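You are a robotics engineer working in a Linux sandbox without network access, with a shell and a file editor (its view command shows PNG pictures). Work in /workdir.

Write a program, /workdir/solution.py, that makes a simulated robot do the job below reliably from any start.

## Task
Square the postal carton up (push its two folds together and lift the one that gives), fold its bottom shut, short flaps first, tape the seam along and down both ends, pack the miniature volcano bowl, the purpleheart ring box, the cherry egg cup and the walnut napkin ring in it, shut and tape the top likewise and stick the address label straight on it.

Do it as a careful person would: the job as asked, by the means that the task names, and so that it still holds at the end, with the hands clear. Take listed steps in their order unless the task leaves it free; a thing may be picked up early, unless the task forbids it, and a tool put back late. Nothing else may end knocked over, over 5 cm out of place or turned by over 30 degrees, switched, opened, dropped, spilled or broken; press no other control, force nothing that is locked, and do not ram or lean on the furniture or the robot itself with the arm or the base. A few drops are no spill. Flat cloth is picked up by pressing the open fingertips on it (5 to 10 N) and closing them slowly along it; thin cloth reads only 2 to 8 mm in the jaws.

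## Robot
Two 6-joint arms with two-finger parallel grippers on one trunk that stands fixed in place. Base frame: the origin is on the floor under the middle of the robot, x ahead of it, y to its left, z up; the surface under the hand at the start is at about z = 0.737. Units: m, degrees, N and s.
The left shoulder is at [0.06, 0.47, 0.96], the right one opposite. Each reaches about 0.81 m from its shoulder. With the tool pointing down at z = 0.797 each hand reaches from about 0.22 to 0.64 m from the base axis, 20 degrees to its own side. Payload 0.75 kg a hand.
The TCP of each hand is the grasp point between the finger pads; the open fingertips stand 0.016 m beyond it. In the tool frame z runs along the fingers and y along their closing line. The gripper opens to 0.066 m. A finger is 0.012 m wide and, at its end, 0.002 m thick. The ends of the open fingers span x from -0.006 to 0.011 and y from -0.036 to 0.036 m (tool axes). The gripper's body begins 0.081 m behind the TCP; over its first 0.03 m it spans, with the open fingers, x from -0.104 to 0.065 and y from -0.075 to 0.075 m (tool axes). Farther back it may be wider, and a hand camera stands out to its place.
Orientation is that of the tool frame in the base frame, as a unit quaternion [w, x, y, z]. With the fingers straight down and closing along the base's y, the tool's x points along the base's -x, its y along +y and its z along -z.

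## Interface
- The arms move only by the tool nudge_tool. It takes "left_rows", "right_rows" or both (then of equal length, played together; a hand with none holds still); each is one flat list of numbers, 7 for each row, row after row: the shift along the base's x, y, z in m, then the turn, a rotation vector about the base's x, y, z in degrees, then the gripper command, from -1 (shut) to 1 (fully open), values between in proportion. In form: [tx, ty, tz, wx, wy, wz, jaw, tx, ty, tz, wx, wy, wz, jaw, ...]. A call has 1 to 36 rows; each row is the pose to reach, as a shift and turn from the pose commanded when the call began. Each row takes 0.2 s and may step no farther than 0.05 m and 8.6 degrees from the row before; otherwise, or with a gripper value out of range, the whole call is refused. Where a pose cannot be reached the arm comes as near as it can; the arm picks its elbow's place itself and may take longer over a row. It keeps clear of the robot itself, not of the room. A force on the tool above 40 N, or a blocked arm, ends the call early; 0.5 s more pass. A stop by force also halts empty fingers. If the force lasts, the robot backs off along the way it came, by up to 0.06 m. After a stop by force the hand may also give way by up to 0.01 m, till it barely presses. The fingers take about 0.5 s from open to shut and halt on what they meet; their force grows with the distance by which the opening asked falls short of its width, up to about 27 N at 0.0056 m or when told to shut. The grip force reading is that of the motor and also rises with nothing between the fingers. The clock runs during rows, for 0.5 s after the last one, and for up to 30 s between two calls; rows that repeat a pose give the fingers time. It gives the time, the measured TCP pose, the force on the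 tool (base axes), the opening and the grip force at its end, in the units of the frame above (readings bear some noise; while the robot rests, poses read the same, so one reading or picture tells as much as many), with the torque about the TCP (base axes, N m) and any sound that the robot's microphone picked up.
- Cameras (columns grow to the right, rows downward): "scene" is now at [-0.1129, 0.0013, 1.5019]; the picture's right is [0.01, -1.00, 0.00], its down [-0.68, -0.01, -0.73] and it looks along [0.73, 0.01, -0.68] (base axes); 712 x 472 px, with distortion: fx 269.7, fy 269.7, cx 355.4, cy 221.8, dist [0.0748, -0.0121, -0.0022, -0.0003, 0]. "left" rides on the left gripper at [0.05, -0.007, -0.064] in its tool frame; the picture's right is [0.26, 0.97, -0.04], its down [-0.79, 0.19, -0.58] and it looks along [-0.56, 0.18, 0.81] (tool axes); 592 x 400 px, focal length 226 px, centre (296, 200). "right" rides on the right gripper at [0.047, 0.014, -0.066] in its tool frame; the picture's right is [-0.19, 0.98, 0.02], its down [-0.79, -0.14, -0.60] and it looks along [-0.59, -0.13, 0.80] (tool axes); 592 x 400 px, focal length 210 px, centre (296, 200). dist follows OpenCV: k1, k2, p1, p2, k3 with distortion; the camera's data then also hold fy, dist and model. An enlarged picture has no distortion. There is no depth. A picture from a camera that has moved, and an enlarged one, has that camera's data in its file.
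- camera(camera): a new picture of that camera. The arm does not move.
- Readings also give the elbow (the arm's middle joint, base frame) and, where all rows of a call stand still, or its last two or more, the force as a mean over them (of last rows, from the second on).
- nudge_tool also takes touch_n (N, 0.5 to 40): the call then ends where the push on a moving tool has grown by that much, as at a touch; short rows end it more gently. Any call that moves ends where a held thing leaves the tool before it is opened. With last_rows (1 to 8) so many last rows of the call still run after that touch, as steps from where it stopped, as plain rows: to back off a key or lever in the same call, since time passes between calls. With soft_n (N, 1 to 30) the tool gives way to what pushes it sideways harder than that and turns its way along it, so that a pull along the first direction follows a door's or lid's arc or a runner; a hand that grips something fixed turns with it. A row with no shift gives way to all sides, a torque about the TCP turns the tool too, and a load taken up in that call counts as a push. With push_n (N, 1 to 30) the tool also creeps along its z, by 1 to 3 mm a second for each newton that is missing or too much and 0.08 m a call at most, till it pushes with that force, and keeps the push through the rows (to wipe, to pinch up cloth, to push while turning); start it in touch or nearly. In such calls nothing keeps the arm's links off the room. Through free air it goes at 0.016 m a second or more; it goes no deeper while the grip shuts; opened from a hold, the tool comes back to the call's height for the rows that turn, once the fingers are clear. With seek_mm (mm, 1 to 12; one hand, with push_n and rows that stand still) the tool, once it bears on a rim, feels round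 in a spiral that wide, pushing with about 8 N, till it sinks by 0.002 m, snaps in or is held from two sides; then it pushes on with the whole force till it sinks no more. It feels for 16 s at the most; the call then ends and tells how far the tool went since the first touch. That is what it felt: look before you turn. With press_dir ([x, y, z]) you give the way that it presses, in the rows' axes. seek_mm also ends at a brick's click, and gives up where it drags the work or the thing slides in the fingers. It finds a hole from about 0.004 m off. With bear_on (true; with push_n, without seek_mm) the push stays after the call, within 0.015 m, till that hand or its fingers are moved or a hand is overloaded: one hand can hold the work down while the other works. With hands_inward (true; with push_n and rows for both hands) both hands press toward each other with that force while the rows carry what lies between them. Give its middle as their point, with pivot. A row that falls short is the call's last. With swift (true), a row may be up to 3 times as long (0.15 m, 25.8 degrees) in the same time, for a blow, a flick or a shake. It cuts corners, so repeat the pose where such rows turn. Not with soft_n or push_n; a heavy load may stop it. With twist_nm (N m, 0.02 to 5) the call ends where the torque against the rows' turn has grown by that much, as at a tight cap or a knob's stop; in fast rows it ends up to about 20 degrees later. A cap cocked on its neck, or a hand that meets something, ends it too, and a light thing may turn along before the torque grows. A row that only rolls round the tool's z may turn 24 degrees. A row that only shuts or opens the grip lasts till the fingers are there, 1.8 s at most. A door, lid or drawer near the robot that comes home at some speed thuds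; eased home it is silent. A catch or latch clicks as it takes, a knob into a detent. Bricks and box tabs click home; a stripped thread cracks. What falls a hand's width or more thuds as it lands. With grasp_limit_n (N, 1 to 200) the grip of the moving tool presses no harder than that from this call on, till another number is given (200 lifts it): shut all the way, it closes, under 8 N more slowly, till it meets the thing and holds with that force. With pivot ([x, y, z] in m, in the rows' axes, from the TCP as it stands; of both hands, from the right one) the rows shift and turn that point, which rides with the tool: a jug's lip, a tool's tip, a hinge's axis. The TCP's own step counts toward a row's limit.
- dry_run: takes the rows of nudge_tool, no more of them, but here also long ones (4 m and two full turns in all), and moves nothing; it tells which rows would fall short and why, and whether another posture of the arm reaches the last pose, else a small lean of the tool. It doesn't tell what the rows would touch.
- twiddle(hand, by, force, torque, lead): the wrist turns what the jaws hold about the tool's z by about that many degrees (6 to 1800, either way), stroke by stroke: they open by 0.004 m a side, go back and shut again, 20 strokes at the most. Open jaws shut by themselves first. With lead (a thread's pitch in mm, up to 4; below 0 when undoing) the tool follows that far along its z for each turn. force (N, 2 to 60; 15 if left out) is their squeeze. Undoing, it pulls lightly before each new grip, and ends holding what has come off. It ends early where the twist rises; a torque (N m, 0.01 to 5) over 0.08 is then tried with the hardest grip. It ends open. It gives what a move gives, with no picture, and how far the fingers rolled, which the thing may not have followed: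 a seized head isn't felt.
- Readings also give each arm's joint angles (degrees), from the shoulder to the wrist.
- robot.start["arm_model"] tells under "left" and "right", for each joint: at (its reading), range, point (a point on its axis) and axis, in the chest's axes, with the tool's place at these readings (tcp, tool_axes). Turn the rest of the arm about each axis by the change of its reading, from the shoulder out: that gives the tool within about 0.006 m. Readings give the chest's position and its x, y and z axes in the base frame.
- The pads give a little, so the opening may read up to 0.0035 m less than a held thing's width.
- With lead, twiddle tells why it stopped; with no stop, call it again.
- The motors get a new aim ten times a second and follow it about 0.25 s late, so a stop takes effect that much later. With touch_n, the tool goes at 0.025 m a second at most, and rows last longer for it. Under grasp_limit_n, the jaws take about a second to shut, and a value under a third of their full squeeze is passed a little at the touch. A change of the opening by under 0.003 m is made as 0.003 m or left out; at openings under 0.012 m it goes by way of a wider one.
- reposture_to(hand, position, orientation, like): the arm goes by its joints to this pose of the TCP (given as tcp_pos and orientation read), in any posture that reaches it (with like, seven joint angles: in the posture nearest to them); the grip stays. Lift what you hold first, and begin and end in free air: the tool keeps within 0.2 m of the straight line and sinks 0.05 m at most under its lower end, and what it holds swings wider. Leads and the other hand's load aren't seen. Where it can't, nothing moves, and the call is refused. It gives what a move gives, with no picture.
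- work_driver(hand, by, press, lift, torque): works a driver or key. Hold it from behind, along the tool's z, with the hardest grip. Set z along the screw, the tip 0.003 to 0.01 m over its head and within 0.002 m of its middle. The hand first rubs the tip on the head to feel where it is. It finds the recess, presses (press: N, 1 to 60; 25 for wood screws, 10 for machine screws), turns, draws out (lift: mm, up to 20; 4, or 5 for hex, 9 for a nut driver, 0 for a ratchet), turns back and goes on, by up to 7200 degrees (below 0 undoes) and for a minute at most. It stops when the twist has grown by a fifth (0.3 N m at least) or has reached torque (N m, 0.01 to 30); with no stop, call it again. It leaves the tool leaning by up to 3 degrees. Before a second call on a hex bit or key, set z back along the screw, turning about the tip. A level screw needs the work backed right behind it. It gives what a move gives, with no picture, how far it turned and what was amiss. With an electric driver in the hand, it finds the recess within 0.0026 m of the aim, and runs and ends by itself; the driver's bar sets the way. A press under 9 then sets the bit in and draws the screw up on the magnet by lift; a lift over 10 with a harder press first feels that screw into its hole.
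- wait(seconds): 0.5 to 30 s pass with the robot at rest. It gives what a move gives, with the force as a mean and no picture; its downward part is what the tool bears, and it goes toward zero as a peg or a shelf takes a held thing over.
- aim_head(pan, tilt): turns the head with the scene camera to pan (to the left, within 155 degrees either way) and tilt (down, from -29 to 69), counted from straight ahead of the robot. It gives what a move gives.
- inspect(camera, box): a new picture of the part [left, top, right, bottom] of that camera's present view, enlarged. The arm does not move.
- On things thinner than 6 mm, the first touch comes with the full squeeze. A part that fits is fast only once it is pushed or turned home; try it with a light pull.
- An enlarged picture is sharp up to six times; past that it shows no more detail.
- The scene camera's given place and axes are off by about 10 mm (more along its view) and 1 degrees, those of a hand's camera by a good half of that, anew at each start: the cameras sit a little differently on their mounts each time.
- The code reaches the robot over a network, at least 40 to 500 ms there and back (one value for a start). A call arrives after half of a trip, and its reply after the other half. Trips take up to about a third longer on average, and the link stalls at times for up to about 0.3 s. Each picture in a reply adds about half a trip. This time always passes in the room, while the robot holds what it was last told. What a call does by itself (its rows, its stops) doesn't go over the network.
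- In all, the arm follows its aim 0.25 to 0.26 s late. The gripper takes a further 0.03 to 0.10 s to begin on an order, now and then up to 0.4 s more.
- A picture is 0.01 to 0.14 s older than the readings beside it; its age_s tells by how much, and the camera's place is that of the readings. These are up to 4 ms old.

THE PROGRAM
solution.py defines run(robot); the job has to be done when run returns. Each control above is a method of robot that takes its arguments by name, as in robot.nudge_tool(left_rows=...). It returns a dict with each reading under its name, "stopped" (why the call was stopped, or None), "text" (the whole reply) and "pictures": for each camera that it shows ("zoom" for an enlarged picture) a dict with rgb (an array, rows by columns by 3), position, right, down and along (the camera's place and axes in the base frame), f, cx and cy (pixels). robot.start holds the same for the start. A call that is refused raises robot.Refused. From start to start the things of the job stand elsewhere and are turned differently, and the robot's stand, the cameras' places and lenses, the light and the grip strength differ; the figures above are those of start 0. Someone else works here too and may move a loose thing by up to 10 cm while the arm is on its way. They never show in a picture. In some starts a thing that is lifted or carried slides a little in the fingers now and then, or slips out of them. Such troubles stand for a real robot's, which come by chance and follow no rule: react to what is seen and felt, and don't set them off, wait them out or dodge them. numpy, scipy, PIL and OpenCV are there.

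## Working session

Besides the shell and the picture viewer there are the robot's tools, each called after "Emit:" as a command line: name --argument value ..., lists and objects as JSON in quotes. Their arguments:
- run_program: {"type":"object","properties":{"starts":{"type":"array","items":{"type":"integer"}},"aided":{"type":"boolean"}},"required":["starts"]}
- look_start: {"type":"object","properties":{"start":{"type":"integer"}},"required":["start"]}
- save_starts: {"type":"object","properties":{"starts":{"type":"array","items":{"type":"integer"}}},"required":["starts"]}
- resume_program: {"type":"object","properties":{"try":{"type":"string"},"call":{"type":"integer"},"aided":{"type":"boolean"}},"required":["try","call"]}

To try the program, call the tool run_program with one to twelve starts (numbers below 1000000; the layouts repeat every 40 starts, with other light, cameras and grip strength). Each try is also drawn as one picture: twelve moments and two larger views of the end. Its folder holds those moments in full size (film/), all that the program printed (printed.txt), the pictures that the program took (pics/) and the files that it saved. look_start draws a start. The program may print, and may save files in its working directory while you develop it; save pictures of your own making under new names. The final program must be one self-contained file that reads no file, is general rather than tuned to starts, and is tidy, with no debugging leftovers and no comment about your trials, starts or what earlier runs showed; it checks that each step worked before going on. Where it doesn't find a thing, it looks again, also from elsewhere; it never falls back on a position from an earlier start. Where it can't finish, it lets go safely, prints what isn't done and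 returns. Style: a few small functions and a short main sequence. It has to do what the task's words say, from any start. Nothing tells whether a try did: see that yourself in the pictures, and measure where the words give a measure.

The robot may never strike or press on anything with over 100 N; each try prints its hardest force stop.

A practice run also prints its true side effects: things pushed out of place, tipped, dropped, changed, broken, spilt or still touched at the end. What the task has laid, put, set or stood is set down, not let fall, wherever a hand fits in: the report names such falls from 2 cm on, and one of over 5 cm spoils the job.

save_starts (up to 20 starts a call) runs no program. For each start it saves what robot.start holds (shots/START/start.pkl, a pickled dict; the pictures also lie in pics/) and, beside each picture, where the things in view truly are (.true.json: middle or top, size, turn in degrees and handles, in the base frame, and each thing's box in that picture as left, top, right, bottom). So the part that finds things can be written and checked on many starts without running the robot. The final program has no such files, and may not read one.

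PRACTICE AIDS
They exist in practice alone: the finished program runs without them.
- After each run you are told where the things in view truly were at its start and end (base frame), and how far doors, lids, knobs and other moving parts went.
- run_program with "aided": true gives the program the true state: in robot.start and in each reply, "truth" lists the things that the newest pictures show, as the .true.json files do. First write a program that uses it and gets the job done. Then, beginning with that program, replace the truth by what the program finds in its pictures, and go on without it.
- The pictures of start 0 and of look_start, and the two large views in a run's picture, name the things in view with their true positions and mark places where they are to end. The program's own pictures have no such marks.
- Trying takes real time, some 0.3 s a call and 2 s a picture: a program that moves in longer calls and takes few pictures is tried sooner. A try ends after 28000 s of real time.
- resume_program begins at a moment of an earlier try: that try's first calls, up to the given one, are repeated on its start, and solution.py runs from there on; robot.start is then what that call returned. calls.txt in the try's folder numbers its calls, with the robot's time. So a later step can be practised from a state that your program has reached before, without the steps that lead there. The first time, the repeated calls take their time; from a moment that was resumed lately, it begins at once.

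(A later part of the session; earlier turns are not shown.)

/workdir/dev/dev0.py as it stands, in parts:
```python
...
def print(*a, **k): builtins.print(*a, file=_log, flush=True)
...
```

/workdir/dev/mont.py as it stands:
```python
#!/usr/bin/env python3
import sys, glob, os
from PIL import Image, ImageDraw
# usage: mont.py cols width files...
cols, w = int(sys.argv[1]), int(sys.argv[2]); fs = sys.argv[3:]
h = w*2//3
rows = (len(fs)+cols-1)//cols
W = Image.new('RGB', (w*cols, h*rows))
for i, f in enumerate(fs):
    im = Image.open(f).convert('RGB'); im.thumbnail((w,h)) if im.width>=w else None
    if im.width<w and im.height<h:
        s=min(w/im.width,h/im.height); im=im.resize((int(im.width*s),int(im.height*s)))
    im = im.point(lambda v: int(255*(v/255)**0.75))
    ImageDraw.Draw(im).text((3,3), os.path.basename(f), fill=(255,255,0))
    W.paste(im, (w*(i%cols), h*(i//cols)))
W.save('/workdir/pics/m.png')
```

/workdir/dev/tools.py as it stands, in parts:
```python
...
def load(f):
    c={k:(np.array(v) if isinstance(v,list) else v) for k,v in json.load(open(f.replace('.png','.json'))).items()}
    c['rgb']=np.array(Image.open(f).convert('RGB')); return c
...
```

```bash
cd /workdir/dev && cat true.py dev0.py e4.py e6.py e7.py tools.py mk4.sh mk5.sh all.sh; cat layouts.py; ls; ls ../runs | tail -30
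```

```text
ITEMS=('miniature volcano bowl','purpleheart ring box','cherry egg cup','walnut napkin ring')
def solids_of(truth,T):
    out={}
    for n,t in truth.items():
        if 'size' not in t or 'centre' not in t or 'postal' in n or n in('duster',): continue
        c=V(*t['centre'][:2],T); a=heading(t.get('yaw',0)); top=t['foot_top_z'][1]; M=axes(a); s=t['size']
        if 'gun' in n:
            out['handle']=Solid(c+M@V(-.089,-.017,0),a,(.064,.011),0,T+.044); out['roll']=Solid(c+M@V(.038,.009,0),a,(0,0),.053,top); out['roller']=Solid(c+M@V(.12,-.04,0),a,(.02,.01),.012,top)
        elif any(k in n for k in('ring','cup')): out[n]=Solid(c,a,(0,0),s[0]/2,top)
        elif 'bowl' in n: out[n]=Solid(c,a,((s[0]-s[1])/2,0),s[1]/2,top)
        else: out[n]=Solid(c,a,(s[0]/2,s[1]/2 if 'leaflet' not in n else .03),0,top)
    return out
def split(g):
    S=solids_of(g.truth,g.T); return [s for n,s in S.items() if n not in ITEMS],{n:S[n] for n in ITEMS}
def survey(g):
    g.call('aim_head', pan=-10, tilt=52)
    g.swing(Pose(V(.5,.25,1.0),DOWN),Pose(V(.5,-.5,1.0),DOWN))
    g.swing(Pose(V(.3,.3,1.0),DOWN),Pose(V(.3,-.62,1.0),DOWN))
    g.swing(Pose(V(.4,.1,1.0),DOWN),Pose(V(.4,-.3,1.0),DOWN))
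    g.T=g.truth['postal carton']['foot_top_z'][0]
    print('missing',[k for k in (*ITEMS,'tape gun','label feeder','address label','screw rack') if k not in g.truth])
    pickle.dump(g.truth,open('truth.pkl','wb'))
def errs(g): print('     ',[(fmt((a.p-a.goal.p)*1000))+' F '+fmt(a.force) for a in (g.left,g.right)])
def look(g,keys=('postal','left wall')): snap(g,V(.42,-.15,.85),.19,keys)
def mock(g): return type(g.robot).__name__=='Mock'
def see(g,expect=None):
    look(g)
    if mock(g) and expect: return expect
    t=g.truth['postal carton']; w=max((g.truth[k] for k in('left wall','right wall','back wall') if k in g.truth),key=lambda w:w['n'],default=dict(now=2,name=''))
    a=180-w['now'] if 'back' in w['name'] else w['now']; M=axes(heading(t['yaw']))
    if expect and abs(expect.axes[2,1])>.5: M=M@turn(X,90*expect.axes[2,1])
    r=Carton(V(*t['centre'])+M[:,2]*BOARD/2,M,a); r=r._replace(centre=r.centre+end_wall(r)/2)
    if expect: print('   off',fmt((r.centre-expect.centre)*1000),fmt(rotvec(r.axes@expect.axes.T)),r.angle); assert r.angle<30 or abs(r.centre[2]-expect.centre[2])<.03
    return r
def park(g): g.swing(Pose(V(.3,.3,1.05),DOWN),Pose(V(.36,-.36,1.08),DOWN))
def run(robot):
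    try: main(Rig(robot))
    except Exception: print(traceback.format_exc()[-200:])

def see_box(g,expect=None):
    look(g,('flap','postal','left wall'))
    if mock(g): return (expect,heading(SEAM-1))
    t=g.truth['postal carton']; i=g.truth['inside']; u=heading(t['yaw']); u=u*np.sign(u[0])
    P=[V(*g.truth[k]['centre']) for k in('postal carton','back wall')] if g.truth['back wall']['n']==g.n else [V(*i['top'][:2],t['centre'][2])]
    print('  box',np.mean(P,0),round(bearing(u)),len(P),i['n']==g.n)
    return np.mean(P,0),u
def see_gun(g):
    t=g.truth['tape gun']; return Frame(V(*t['centre'][:2],g.T),axes(heading(t['yaw'])))
G0=turn(Y,-48)@np.diag([1,-1,-1.])
def see_held(g):
    a=g.right
    if not mock(g): zoom(g,a.p-.08*Z,.2)
    if mock(g) or g.truth['tape gun']['n']!=g.n: print('no gun'); return Frame(V(.145,.03,.143)-G0@ROLLER,G0)
    c,G=gun_true(g,a.R@G0); h=Frame(a.R.T@(c-.029*G[:,2]-a.p),a.R.T@G); print('held',fmt((h.p+h.R@ROLLER)*1000),fmt(rotvec(h.R@G0.T))); return h
def see_roller(g,held,lid,seam):
    a=g.right; zoom(g,lid+.035*Z,.16)
    if mock(g): return lid,seam,a.p+a.R@(held.p+held.R@ROLLER)
    t=g.truth['postal carton']; seam=heading(t['yaw']); seam=seam*np.sign(seam[0]); F=[g.truth[k] for k in g.truth if k.endswith('flap') and k.split()[0] in('front','back') and g.truth[k]['centre'][2]>lid[2]-.02 and g.truth[k]['n']==g.n]
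    if len(F)!=2 or g.truth['tape gun']['n']!=g.n: print('  (old)',len(F))
    else: lid=V(*np.mean([f['centre'][:2] for f in F],0),lid[2])
    c,G=gun_true(g,a.R@G0); r=c+G@(ROLLER-.029*Z); B=axes(-seam); x=B.T@G[:,0]; z=B.T@G[:,2]
    _log.write(f"{g.n} roller {fmt(B.T@(r-lid)*1000)} ang {fmt([np.degrees(np.arctan2(x[0],-x[2])),*np.degrees(z[[0,2]])])} box {fmt(lid[:2]*1000)} {bearing(seam):.0f} {fmt([f['now'] for f in F])}")
    return lid,seam,r
def note_label(g):
    a=g.left; zoom(g,a.tip+.03*a.R[:,2],.1); t=g.truth['address label']; f=g.truth['label feeder']
    print(g.n,'label',t['n']==g.n,{k:v for k,v in t.items() if k not in('name','box','n','size')},'feeder',f['centre'][:2],'tip',fmt(a.tip*1000),'F',fmt(a.force),'gap',a.gap)
def see_label(g):
    zoom(g,V(.56,.13,.82),.1); t=g.truth['address label']; u=heading(t['yaw']+90); return V(*t['centre']),u*np.sign(u[0])

import json, pickle, builtins, traceback
_calls = open('calls.pkl', 'wb'); _log = open('log.txt', 'w')
np.set_printoptions(precision=4, suppress=True, linewidth=200)
def print(*a, **k): builtins.print(*a, file=_log, flush=True)
def V(*a): return np.array(a, float)
def fmt(v): return ' '.join(f'{x:.0f}' for x in v)
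import io
STATE = None; _states = open('states.pkl', 'wb')
class _Pk(pickle.Pickler):
    def persistent_id(self, o):
        return o.__name__ if isinstance(o, type) and globals().get(o.__name__) is o else None
class _Un(pickle.Unpickler):
    def persistent_load(self, k): return globals()[k]
_Rig = Rig
class Rig(_Rig):
    verbose = True
    def __init__(self, robot):
        self.truth = {}; self.n = 0
        super().__init__(robot)
        self.note(robot.start)
        pickle.dump({k: v for k, v in robot.start.items() if k != 'pictures'}, open('start.pkl', 'wb'))
        for a in (self.left, self.right):
            j = SHUT if robot.start[a.side + '_grip_force'] > 8 else a.gap / .033 - 1
            a.goal = a.goal._replace(jaw=min(j, 1)); a.sent = a.sent._replace(jaw=min(j, 1))
        if STATE: self.__dict__.update(_Un(io.BytesIO(STATE)).load()); self.note(robot.start)
        self.dump()
    def dump(self):
        b = io.BytesIO(); _Pk(b).dump({k: v for k, v in self.__dict__.items() if k not in ('robot', 'cam', 'verbose')})
        pickle.dump((self.n, b.getvalue()), _states); _states.flush()
    def note(self, r):
        tr = r.get("truth")
        if tr:
            for t in (tr['things'] if isinstance(tr, dict) else tr):
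                t['n'] = self.n
                self.truth[t['name'].replace('postal carton ', '').replace('red tape', 'tape')] = t
    def call(self, name, **kw):
        self.n += 1
        r = super().call(name, **kw); self.note(r)
        pickle.dump((name, kw, {k: v for k, v in r.items() if k != 'pictures'}), _calls); _calls.flush()
        self.dump()
        if name not in ('inspect', 'camera'):
            extra = [l[:190] for l in r['text'].split('\n') if l and not l.startswith(('left_', 'right_', 'left joints', 'right joints', 'chest', 'head', 'clock', 'stops so far'))]
            if extra: print('  !', self.n, extra)
        return r
    def play(self, poses, free, options):
        for a in poses:
            q = a.q; worst = 99; sing = 99
            for P in poses[a]:
                q2 = joints(a.side, P.p, P.R); worst = min(worst, margin(q2)); q = q if q2 is None else q2; sing = min(sing, abs(q[5]))
            if worst < 1 or sing < 10: print('  !! limit', self.n + 1, a.side, round(worst), 'sing', round(sing), fmt(q))
        ok = super().play(poses, free, options)
        self.dump()
        if self.verbose:
            for a in poses: self.say(a)
        return ok
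    def say(self, a):
        print(f"[{self.n}] {a.side[0]} tip {fmt(a.tip*1000)} err {fmt((a.p-a.goal.p)*1000)} rot {fmt(rotvec(a.R@a.goal.R.T))} F {fmt(a.force)} gap {a.gap*1000:.1f} q {fmt(a.q[[0,1,3,4,5,6]])}")
    def show(self, *keys):
        for k, t in self.truth.items():
            if t['n'] == self.n and any(s in k for s in keys):
                print('  T', self.n, k, {a: b for a, b in t.items() if a not in ('name', 'box', 'n')})
def _project(cam, P):
    d = np.asarray(P, float) - cam['position']
    x, y, z = d @ cam['right'], d @ cam['down'], d @ cam['along']
    x, y = x / z, y / z
    if 'dist' in cam:
        k1, k2, p1, p2, k3 = cam['dist']; r2 = x * x + y * y; s = 1 + k1 * r2 + k2 * r2 * r2 + k3 * r2 ** 3
        x, y = x * s + 2 * p1 * x * y + p2 * (r2 + 2 * x * x), y * s + p1 * (r2 + 2 * y * y) + 2 * p2 * x * y
    return np.stack([cam['cx'] + cam['f'] * x, cam['cy'] + cam.get('fy', cam['f']) * y], -1)
def zoom(g, P, half):
    if not hasattr(g, 'cam'): g.cam = g.call('camera', camera='scene')['pictures']['scene']
    c = _project(g.cam, P); h = half * g.cam['f'] / ((P - g.cam['position']) @ g.cam['along'])
    return g.call('inspect', camera='scene', box=[int(c[0] - 1.5 * h), int(c[1] - h), int(c[0] + 1.5 * h), int(c[1] + h)])['pictures']['zoom']
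def tell(g, keys=('postal carton', 'wall', 'flap')):
    out = []
    for k, t in g.truth.items():
        if t['n'] == g.n and any(s in k for s in keys):
            out.append(''.join(w[0] for w in k.split()) + f":{t['now']:.0f}" if 'now' in t else f"{k} {t.get('centre')} yaw {t.get('yaw')} tilt {t.get('tilt')}")
    print('  T', g.n, ' '.join(sorted(out)))
def snap(g, P=None, half=0.2, keys=('postal carton', 'wall', 'flap')):
    zoom(g, V(.45, -.13, .83) if P is None else P, half); tell(g, keys)
def dirv(deg): return V(np.cos(np.radians(deg)), np.sin(np.radians(deg)), 0)
def lean(toward, deg): return -Z * np.cos(np.radians(deg)) + toward * np.sin(np.radians(deg))
def frame(g):
    t = g.truth['postal carton']; u = dirv(t['yaw']); return V(*t['centre'][:2], g.T), u, np.cross(Z, u)
def flat_axes(toward, deg, cam):
    side = np.cross(Z, toward); return tool_axes(lean(toward, deg), side * np.sign(side @ cam))
def gun_true(g, guess):
    from scipy.optimize import least_squares
    t = g.truth['tape gun']; c = V(*t['centre']); h = V(*t['handles'][0]) - c
    def res(w):
        R = Rot.from_rotvec(w).as_matrix() @ guess
        return np.r_[(R @ V(-.093, -.018, 0) - h) / .0006, (np.degrees(np.arccos(np.clip(R[2, 2], -1, 1))) - t['tilt']) / .4, (np.abs(R[2]) @ V(.307, .125, .058) - np.diff(t['foot_top_z'])) / .001, np.cross(R[:,1],g.right.R[:,1]) * 40]
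    return c, Rot.from_rotvec(min((least_squares(res, g.right.R[:,1]*k + 1e-3) for k in (-.7,0,.7)),key=lambda r:r.cost).x).as_matrix() @ guess
def stage_a(g):
    g.verbose=False; survey(g); fixed,items=split(g); c=see(g)
    to=squaring_place(g,c,fixed,items.values()); g.bench=bench=bench_place(g.T,fixed); print('place',to.centre,fmt((to.centre-c.centre)*1000),fmt([bearing(c.axes[:,0]),bearing(to.axes[:,0])]),bench.centre)
    bad=lambda i: hinders(i,c,to) or gap(i,bench)<.03
    for n,item in items.items():
        if bad(item):
            others=fixed+[s for k,s in items.items() if k!=n]
            spots=[p for p in (V(x,y,g.T) for x in np.arange(.3,.51,.02) for y in np.arange(0,.31,.02)) if min(distance(p,s._replace(top=9)) for s in others+[footprint(c)])>.045 and not bad(item._replace(centre=p,round=.035))]
            set_aside(g,item,spots,others+[footprint(c)]); g.swing(Pose(V(.3,.3,1.0),DOWN),Pose(V(.4,-.3,.95),DOWN)); zoom(g,V(.4,.12,.75),.12); items[n]=split(g)[1][n]
    if to is not c: slide(g,c,to); c=see(g,to)
    square_up(g,c,11,142); c=see(g,lying(c.centre-diagonal(c)/2-BOARD*Z,bearing(c.axes[:,0]),90))
    assert c.angle>75
    park(g); to=on_end(bench.centre,SEAM-180,c.angle); stand(g,c,to); g.c=c=see(g,to)
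def main(g):
    stage_a(g); c=g.c
    fold_short_flaps(g,c.centre+(WALL/2-.003)*Z,-c.axes[:,0]); look(g,('flap','postal','left wall'))

def main(g):
    g.verbose=False; gun=see_gun(g); c,u=see_box(g,V(.41,-.13,.873)); lid=c+(WALL/2+.004)*Z
    hold_flaps(g,lid,u); errs(g); c,u=see_box(g,c); lid=c+(WALL/2+.002)*Z
    take_gun(g,gun); held=see_held(g)
    tape(g,held,lid,u)
    g.move(above(g.left.goal)); put_gun(g,gun); c,u=see_box(g,c)

def flip(g,c,u):
    c=V(*c[:2],g.T); B=g.bench.centre; e=heading(SEAM)
    tip_over(g,c,u,.109,.012,B-.025*e); c=B-.02*e; snap(g,c+.13*Z,.15)
    if not mock(g): c=(V(*g.truth['postal carton']['centre'])+V(*g.truth['back wall']['centre']))/2; print(c,B-.02*e); c[2]=g.T
    tip_over(g,c,e,.0545,.032,B-.02*e); c,u=see_box(g,B+.0545*Z)
    both(g,[[above(a.goal,.08) for a in (g.left,g.right)]])
    spread(g,c+(WALL/2-.003)*Z,u); return see_box(g,c)
def pack(g,c,u):
    foot=V(*c[:2],g.T); slots={ITEMS[0]:(-.038,1),ITEMS[1]:(-.028,-1),ITEMS[2]:(.028,1),ITEMS[3]:(.036,-1)}
    LP,RP=Pose(V(.32,.3,1.0),DOWN),Pose(V(.33,-.25,1.03),DOWN)
    g.swing(LP,RP); zoom(g,V(.4,.12,.75),.14)
    for _ in range(10):
        if not slots: break
        fixed,items=split(g); solids={n:fixed+open_box(foot,u)+[items[k] for k in slots if k!=n] for n in slots}
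        G={n:packing_grip(g,items[n],solids[n]) for n in slots}; n=max(G,key=lambda n:G[n][1]); print(n,items[n].centre,G[n][1])
        if G[n][1]>.2: put_in(g,items[n],G[n][0],foot,u,*slots.pop(n)); g.swing(right=RP); c,u=see_box(g,c); foot=V(*c[:2],g.T); continue
        n=min(slots,key=lambda n:norm(items[n].centre[:2]-(.3,.12)))
        pass_on(g,items[n],solids[n]); g.swing(LP); zoom(g,V(.4,.12,.75),.14)
        if mock(g): g.truth[n]['centre'][:2]=.3,.12; g.truth[n]['yaw']=65
    for n in ITEMS: t=g.truth[n]; print(n,fmt((V(*t['centre'])-foot)@axes(u)*1000),t.get('tilt'))
    return c,u
def main(g):
    g.verbose=False; g.left.trim*=0; c,u=see_box(g,V(.403,-.1165,.8)); spread(g,c+(WALL/2-.003)*Z,u); c,u=see_box(g,c); c,u=pack(g,c,u)
    gun=see_gun(g)
    fold_short_flaps(g,c+(WALL/2-.003)*Z,u); c,u=see_box(g,c)
    fold_long_flaps(g,c+(WALL/2-.003)*Z,u); c,u=see_box(g,c); lid=c+(WALL/2+.004)*Z
    hold_flaps(g,lid,u); errs(g); c,u=see_box(g,c); lid=c+(WALL/2+.002)*Z
    take_gun(g,gun); held=see_held(g)
    tape(g,held,lid,u)
    g.move(above(g.left.goal)); put_gun(g,gun); c,u=see_box(g,c)
    g.swing(Pose(V(.4,.25,1.0),DOWN)); take_label(g,*see_label(g)); stick_label(g,c+(WALL/2+.004)*Z,u)
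import sys, json, glob, numpy as np, cv2
sys.path.insert(0,'/workdir/dev')
from PIL import Image
X,Y,Z=np.eye(3)
def project(cam, P):
    d = np.asarray(P, float) - cam['position']
    x, y, z = d @ cam['right'], d @ cam['down'], d @ cam['along']
    x, y = x / z, y / z
    if 'dist' in cam:
        k1, k2, p1, p2, k3 = cam['dist']; r2 = x * x + y * y; s = 1 + k1 * r2 + k2 * r2 * r2 + k3 * r2 ** 3
        x, y = x * s + 2 * p1 * x * y + p2 * (r2 + 2 * x * x), y * s + p1 * (r2 + 2 * y * y) + 2 * p2 * x * y
    return np.stack([cam['cx'] + cam['f'] * x, cam['cy'] + cam.get('fy', cam['f']) * y], -1)
def load(f):
    c={k:(np.array(v) if isinstance(v,list) else v) for k,v in json.load(open(f.replace('.png','.json'))).items()}
    c['rgb']=np.array(Image.open(f).convert('RGB')); return c
def rect(cam,o,a,b,ra,rb,res,grid=0.02,gamma=0.7):
    A,B=np.meshgrid(np.arange(ra[0],ra[1],res),np.arange(rb[0],rb[1],res))
    uv=project(cam,o+A[...,None]*a+B[...,None]*b).astype(np.float32)
    im=cv2.remap(cam['rgb'],uv[...,0],uv[...,1],cv2.INTER_LINEAR)
    im=(255*(im/255.)**gamma).astype(np.uint8)
    if grid:
        ov=im.copy()
        for k in range(int(np.ceil(ra[0]/grid)),int(ra[1]/grid)+1):
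            x=int(round((k*grid-ra[0])/res)); cv2.line(ov,(x,0),(x,im.shape[0]),(0,255,255),1); cv2.putText(im,str(round(k*grid*1000)),(x+1,10),0,0.35,(255,255,0))
        for k in range(int(np.ceil(rb[0]/grid)),int(rb[1]/grid)+1):
            y=int(round((k*grid-rb[0])/res)); cv2.line(ov,(0,y),(im.shape[1],y),(0,255,255),1); cv2.putText(im,str(round(k*grid*1000)),(0,y-1),0,0.35,(255,255,0))
        im=cv2.addWeighted(im,0.75,ov,0.25,0)
    return im
def save(im,f='/workdir/pics/m.png'): Image.fromarray(im).save(f)
#!/bin/bash
# usage: mk4.sh file starts...
cd /workdir/dev; ./mk.sh core.py plan.py dev0.py true.py steps.py steps2.py steps3.py $1; shift
for s in "$@"; do echo == $s; python3 mock.py $s | grep -v done | head -${N:-4}; grep -E "${G:-place|aside}|Error|Failed" /tmp/log.txt | sed -e 's/array//g' -e 's/Tube//g' -e 's/, angle=2[.0]*//g'; done
#!/bin/bash
# usage: mk5.sh RUN CALL file
cd /workdir/dev; ./res.py $1 $2; ./mk.sh core.py plan.py dev0.py st.py true.py steps.py steps2.py steps3.py $3; python3 mock.py $1 $2; grep -E "Error|Failed|line" /tmp/log.txt
#!/bin/bash
# usage: all.sh [width] [count per start] [grep for log] [tail] [cols]
cd /workdir; r=$(ls runs | sort -V | tail -1 | cut -d_ -f1); fs=""
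[ "$r" == "$(cat /tmp/lastrun 2>/dev/null)" -a -z "$AGAIN" ] && quiet=1; echo $r > /tmp/lastrun
for d in $(ls -d runs/${r}_* | sort -V); do echo "== $d"; [ -z "$quiet" ] && { grep -E "${3:-.}" $d/log.txt | grep -vE "missing \[\]|Traceback|File|\^\^\^" | sed -E -e 's/array|np.float64|postal carton|; the commanded pose.*//g' -e 's/([0-9]\.[0-9]{4})[0-9]+/\1/g' -e "s/['\[]//g" -e 's/  +/ /g' | tr '\n' '@' | sed -e 's/\]@ T / T/g' -e 's/ ! [0-9]* heard: \([a-z, ]*\)\]@/<\1> /g' | tr '@' '\n' | cut -c1-200; tail -4 $d/printed.txt | cut -c1-200; }; fs="$fs $(ls $d/pics/*zoom.png | sort -V | tail -${4:-${2:-4}} | head -${2:-4})"; done
dev/mont.py ${5:-${2:-4}} ${1:-300} $fs
import pickle,json,glob,os,numpy as np,cv2
def things(s):
    T={}
    for f in glob.glob(f'/workdir/shots/{s}/pics/*.true.json'):
        for t in json.load(open(f))['things']: T[t['name']]=t
    f=f'/workdir/runs/007_start{s}/data.pkl'
    if os.path.exists(f):
        for t in pickle.load(open(f,'rb'))['truth'].values(): T[t['name']]=t
    return T
if __name__=='__main__':
  W=np.full((5*190,4*370,3),255,np.uint8); names=set()
  for s in range(20):
    T=things(s); im=W[s//4*190:s//4*190+190,s%4*370:s%4*370+370]; names|=set(T)
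    px=lambda p:(int((.55-p[1])*300),int((.8-p[0])*300))
    for x in np.arange(.2,.8,.1): cv2.line(im,px((x,.55)),px((x,-.65)),(225,)*3)
    for y in np.arange(-.6,.55,.1): cv2.line(im,px((.2,y)),px((.78,y)),(150,)*3 if abs(y)<.01 else (225,)*3)
    def box(c,sz,yaw,col):
        u=np.array([np.cos(np.radians(yaw)),np.sin(np.radians(yaw))]); v=np.array([-u[1],u[0]])
        cv2.polylines(im,[np.array([px(np.array(c[:2])+a*u*sz[0]/2+b*v*sz[1]/2) for a,b in((1,1),(1,-1),(-1,-1),(-1,1))])],True,col)
    for n,t in T.items():
        if n=='postal carton':
            y=np.radians(t['yaw']); box(np.array(t['centre'][:2])+.075*np.array([np.cos(y),np.sin(y)]),(.36,.251),t['yaw'],(160,100,0))
        elif 'postal' in n or 'size' not in t: continue
        elif any(k in n for k in('bowl','ring','cup')): cv2.circle(im,px(t['centre']),7,(0,160,0),-1)
        else: box(t['centre'],t['size'],t.get('yaw',0),(255,0,0) if 'gun' in n else (0,0,255) if 'label' in n else (0,0,0))
    cv2.putText(im,str(s),(3,14),0,.5,(0,0,0))
  cv2.imwrite('/workdir/pics/m.png',W[...,::-1]); print([n for n in names if 'postal' not in n])
all.sh
blk.py
cl.py
core.py
core_old.py
dev0.py
e1.py
e2.py
e3.py
e4.py
e5.py
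e6.py
e7.py
e8.py
fl.py
gun0.py
ident.py
last.sh
layouts.py
lead.py
long0.py
mk.sh
mk4.sh
mk5.sh
mock.py
mont.py
motion0.py
off.py
plan.py
rc.py
res.py
st.py
steps.py
steps2.py
steps3.py
steps_old.py
tools.py
true.py
054_start14
054_start4
055_start19
055_start4
056_start14
056_start4
056_start7
057_start4
057_start7
059_start23
059_start4
060_start14
060_start23
061_start23
062_start23
063_start23
064_start23
065_start23
066_start23
067_start23
068_start23
069_start23
070_start23
071_start23
072_start23
073_start23
074_start23
075_start23
076_start23
077_start23
```

```bash
cd /workdir; cat dev/mock.py dev/res.py dev/mk.sh; ls runs/077_start23 runs/077_start23/pics | head -40; ls runs/007_start0 runs/007_start0/pics; ls shots/0 shots/0/pics
```

```text
import sys,os,pickle,json,glob,numpy as np
os.chdir('/tmp'); S={}; exec(open('/workdir/solution.py').read(),S)
s=sys.argv[1]
class Refused(Exception): pass
class Mock:
    Refused=Refused
    def __init__(m):
        if len(sys.argv)>2:
            f=open(f'/workdir/runs/{s}/calls.pkl','rb'); tr={}; last={}
            last=pickle.load(open(f'/workdir/runs/{s}/start.pkl','rb'))
            for i in range(int(sys.argv[2])-pickle.load(open(f'/workdir/runs/{s}/states.pkl','rb'))[0]):
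                try: r=pickle.load(f)[2]
                except EOFError: break
                last.update(r); t=r.get('truth') or []
                for x in (t['things'] if isinstance(t,dict) else t): tr[x['name']]=x
            m.start=dict(last,pictures=pickle.load(open('/workdir/shots/0/start.pkl','rb'))['pictures'],truth=list(tr.values()))
        else:
            m.start=pickle.load(open(f'/workdir/shots/{s}/start.pkl','rb'))
            m.start['truth']=[t for f in glob.glob(f'/workdir/shots/{s}/pics/*.true.json') for t in json.load(open(f))['things']]
            if os.path.exists(f'/workdir/runs/007_start{s}/data.pkl'): m.start['truth']+=list(pickle.load(open(f'/workdir/runs/007_start{s}/data.pkl','rb'))['truth'].values())
            for f in glob.glob(f'/workdir/runs/*_start{s}/truth.pkl'): m.start['truth']+=list(pickle.load(open(f,'rb')).values())
        m.r=dict(m.start,text='',stopped=None); m.r['pictures']=dict(m.r['pictures'],zoom=m.r['pictures']['scene'])
    def nudge_tool(m,**k):
        L=sys._getframe(3).f_locals
        for a,P in L['rows'].items():
            q=a.q
            for x,_ in P[:L['count']]:
                q2=S['joints'](a.side,x.p,x.R); q=q if q2 is None else q2
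            m.r.update({a.side+'_tcp_pos':x.p,a.side+'_orientation':np.roll(S['Rot'].from_matrix(x.R).as_quat(),1),a.side+'_joint angles':q,a.side+'_finger_gap':max(.004,(x.jaw+1)*.033)})
        return dict(m.r)
    def __getattr__(m,n): return lambda **k: dict(m.r)
S['run'](Mock()); os.system("grep '!!' log.txt | cut -c1-150 | head -20; echo mock done")
#!/usr/bin/env python3
import sys,pickle,glob
d=glob.glob(f'/workdir/runs/{sys.argv[1]}*')[0]; f=open(d+'/states.pkl','rb'); S={}
while True:
    try: n,b=pickle.load(f); S[n]=b
    except EOFError: break
n=int(sys.argv[2]) if len(sys.argv)>2 else max(S)
open('/workdir/dev/st.py','w').write(f'\nSTATE={S[n]!r}\n'); print(d,n)
#!/bin/bash
cd /workdir/dev; cat "$@" > ../solution.py; python3 -m py_compile ../solution.py
runs/077_start23:
calls.pkl
calls.txt
film
film.png
log.txt
pics
printed.txt
solution.py
start.pkl
states.pkl

runs/077_start23/pics:
219_scene.json
219_scene.png
220_zoom.json
220_zoom.png
225_zoom.json
225_zoom.png
227_zoom.json
227_zoom.png
230_zoom.json
230_zoom.png
241_zoom.json
241_zoom.png
250_zoom.json
250_zoom.png
252_zoom.json
252_zoom.png
255_zoom.json
255_zoom.png
266_zoom.json
266_zoom.png
274_zoom.json
274_zoom.png
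276_zoom.json
276_zoom.png
279_zoom.json
279_zoom.png
290_zoom.json
shots/0:
pics
start.pkl

shots/0/pics:
000_left.json
000_left.png
000_left.true.json
000_right.json
000_right.png
000_right.true.json
000_scene.json
000_scene.png
000_scene.true.jsonls: cannot access 'runs/007_start0': No such file or directory
ls: cannot access 'runs/007_start0/pics': No such file or directory
```

```bash
cd /workdir && ls -d runs/007_*; ls runs/007_start1/pics; du -sh runs; python3 dev/mont.py 3 600 shots/{1,4,9,14,15,23}/pics/000_scene.png
```

```text
runs/007_start1
runs/007_start11
runs/007_start13
runs/007_start15
runs/007_start18
runs/007_start2
runs/007_start3
runs/007_start4
runs/007_start5
runs/007_start6
runs/007_start7
runs/007_start8
000_left.json
000_left.png
000_right.json
000_right.png
000_scene.json
000_scene.png
004_zoom.json
004_zoom.png
005_zoom.json
005_zoom.png
006_zoom.json
006_zoom.png
008_zoom.json
008_zoom.png
011_zoom.json
011_zoom.png
013_zoom.json
013_zoom.png
015_zoom.json
015_zoom.png
018_zoom.json
018_zoom.png
1.4G	runs
```

View /workdir/pics/m.png

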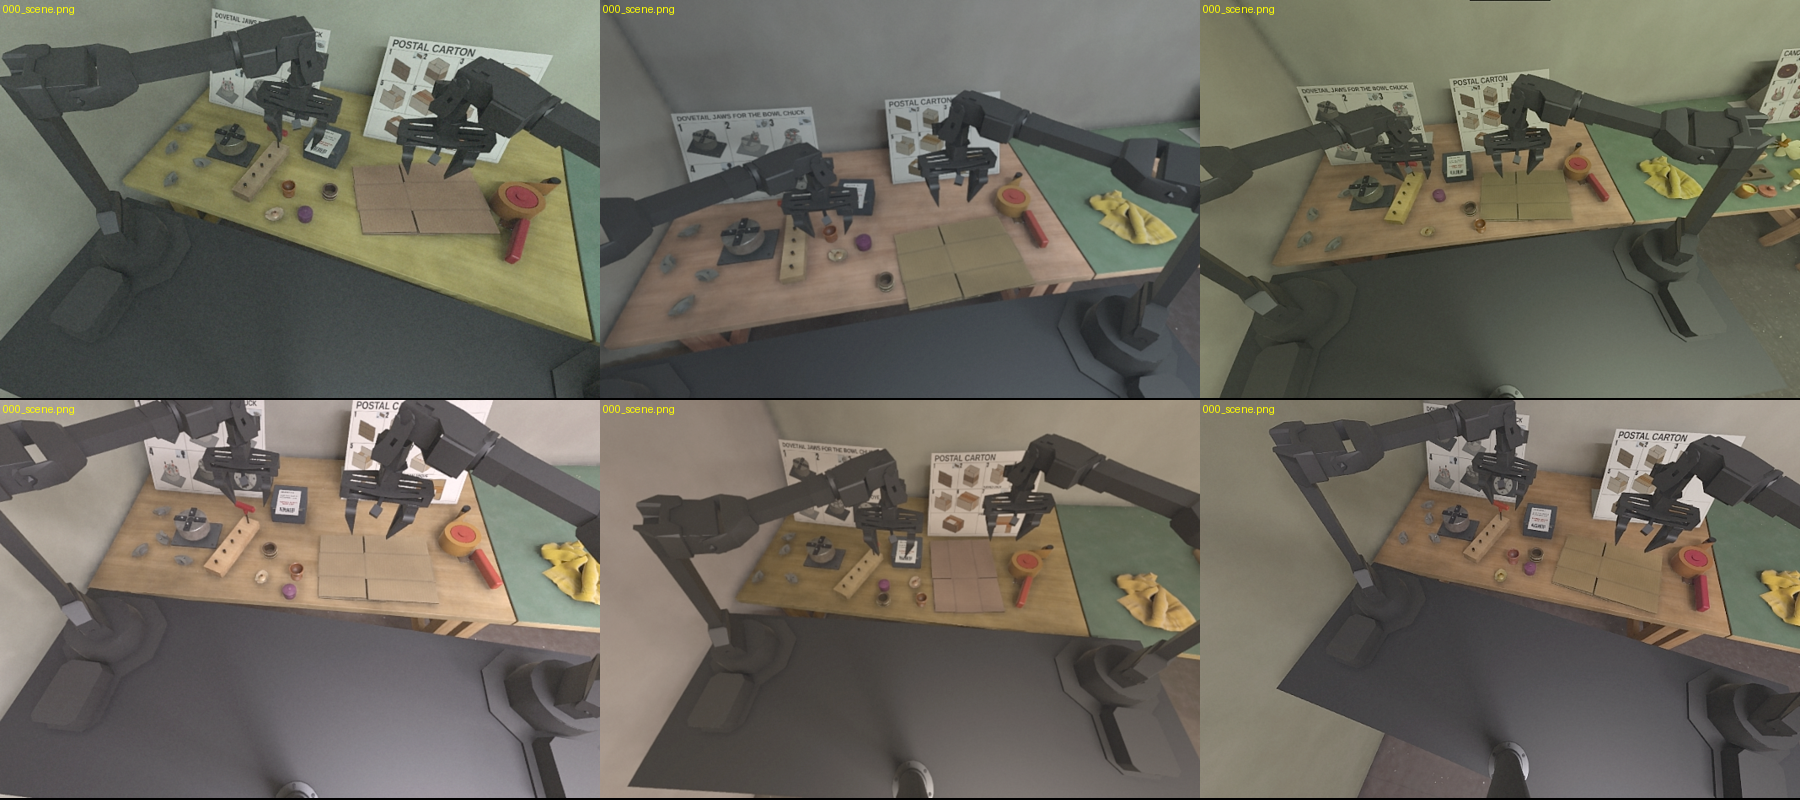

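```bash
cd /workdir && python3 dev/mont.py 3 600 runs/007_start{1,4,13}/pics/00{4,5,6}_zoom.png; cat runs/007_start1/pics/005_zoom.json; cat runs/007_start1/pics/000_scene.json; for s in 0 1 4 9 14 15 23; do python3 -c "
import json;d=json.load(open('shots/$s/pics/000_scene.json'));print({k:d[k] for k in d if k in ('position','f','fy','cx','cy','width','height','dist')})"; done
```

```text
{"position": [-0.1238, -0.0146, 1.4876], "right": [-0.1724, -0.985, 0.0], "down": [-0.7759, 0.1358, -0.616], "along": [0.6068, -0.1062, -0.7877], "f": 1220.2, "cx": 422.4, "cy": 264.3, "age_s": 0.024}{"position": [-0.1302, 0.0271, 1.484], "right": [0.3322, -0.9432, 0.0], "down": [-0.7676, -0.2704, -0.5811], "along": [0.5481, 0.1931, -0.8138], "f": 359.1, "cx": 344.9, "cy": 238.0, "fy": 358.3, "dist": [0.0968, -0.0194, 0.0004, -0.0012, 0], "model": "radial", "age_s": 0.039}{'position': [-0.1129, 0.0013, 1.5019], 'f': 269.7, 'cx': 355.4, 'cy': 221.8, 'fy': 269.7, 'dist': [0.0748, -0.0121, -0.0022, -0.0003, 0]}
{'position': [-0.1302, 0.0271, 1.484], 'f': 359.1, 'cx': 344.9, 'cy': 238.0, 'fy': 358.3, 'dist': [0.0968, -0.0194, 0.0004, -0.0012, 0]}
{'position': [-0.1154, -0.0156, 1.4999], 'f': 356.6, 'cx': 371.4, 'cy': 235.4, 'fy': 357.3, 'dist': [0.0884, -0.0283, 0.0018, 0.0002, 0]}
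{'position': [-0.1281, -0.0111, 1.4822], 'f': 266.6, 'cx': 362.4, 'cy': 243.9, 'fy': 266.0, 'dist': [0.1, -0.0294, 0.0001, -0.001, 0]}
{'position': [-0.1326, 0.0115, 1.4775], 'f': 328.4, 'cx': 356.6, 'cy': 228.6, 'fy': 327.5, 'dist': [0.0953, -0.0149, 0.0018, -0.0002, 0]}
{'position': [-0.1319, 0.0055, 1.4775], 'f': 271.2, 'cx': 364.8, 'cy': 239.9, 'fy': 271.3, 'dist': [0.1, -0.0193, -0.0002, 0.0002, 0]}
{'position': [-0.1398, 0.0224, 1.4735], 'f': 272.4, 'cx': 363.2, 'cy': 239.1, 'fy': 272.0, 'dist': [0.0407, -0.0133, 0.0026, -0.0008, 0]}
```

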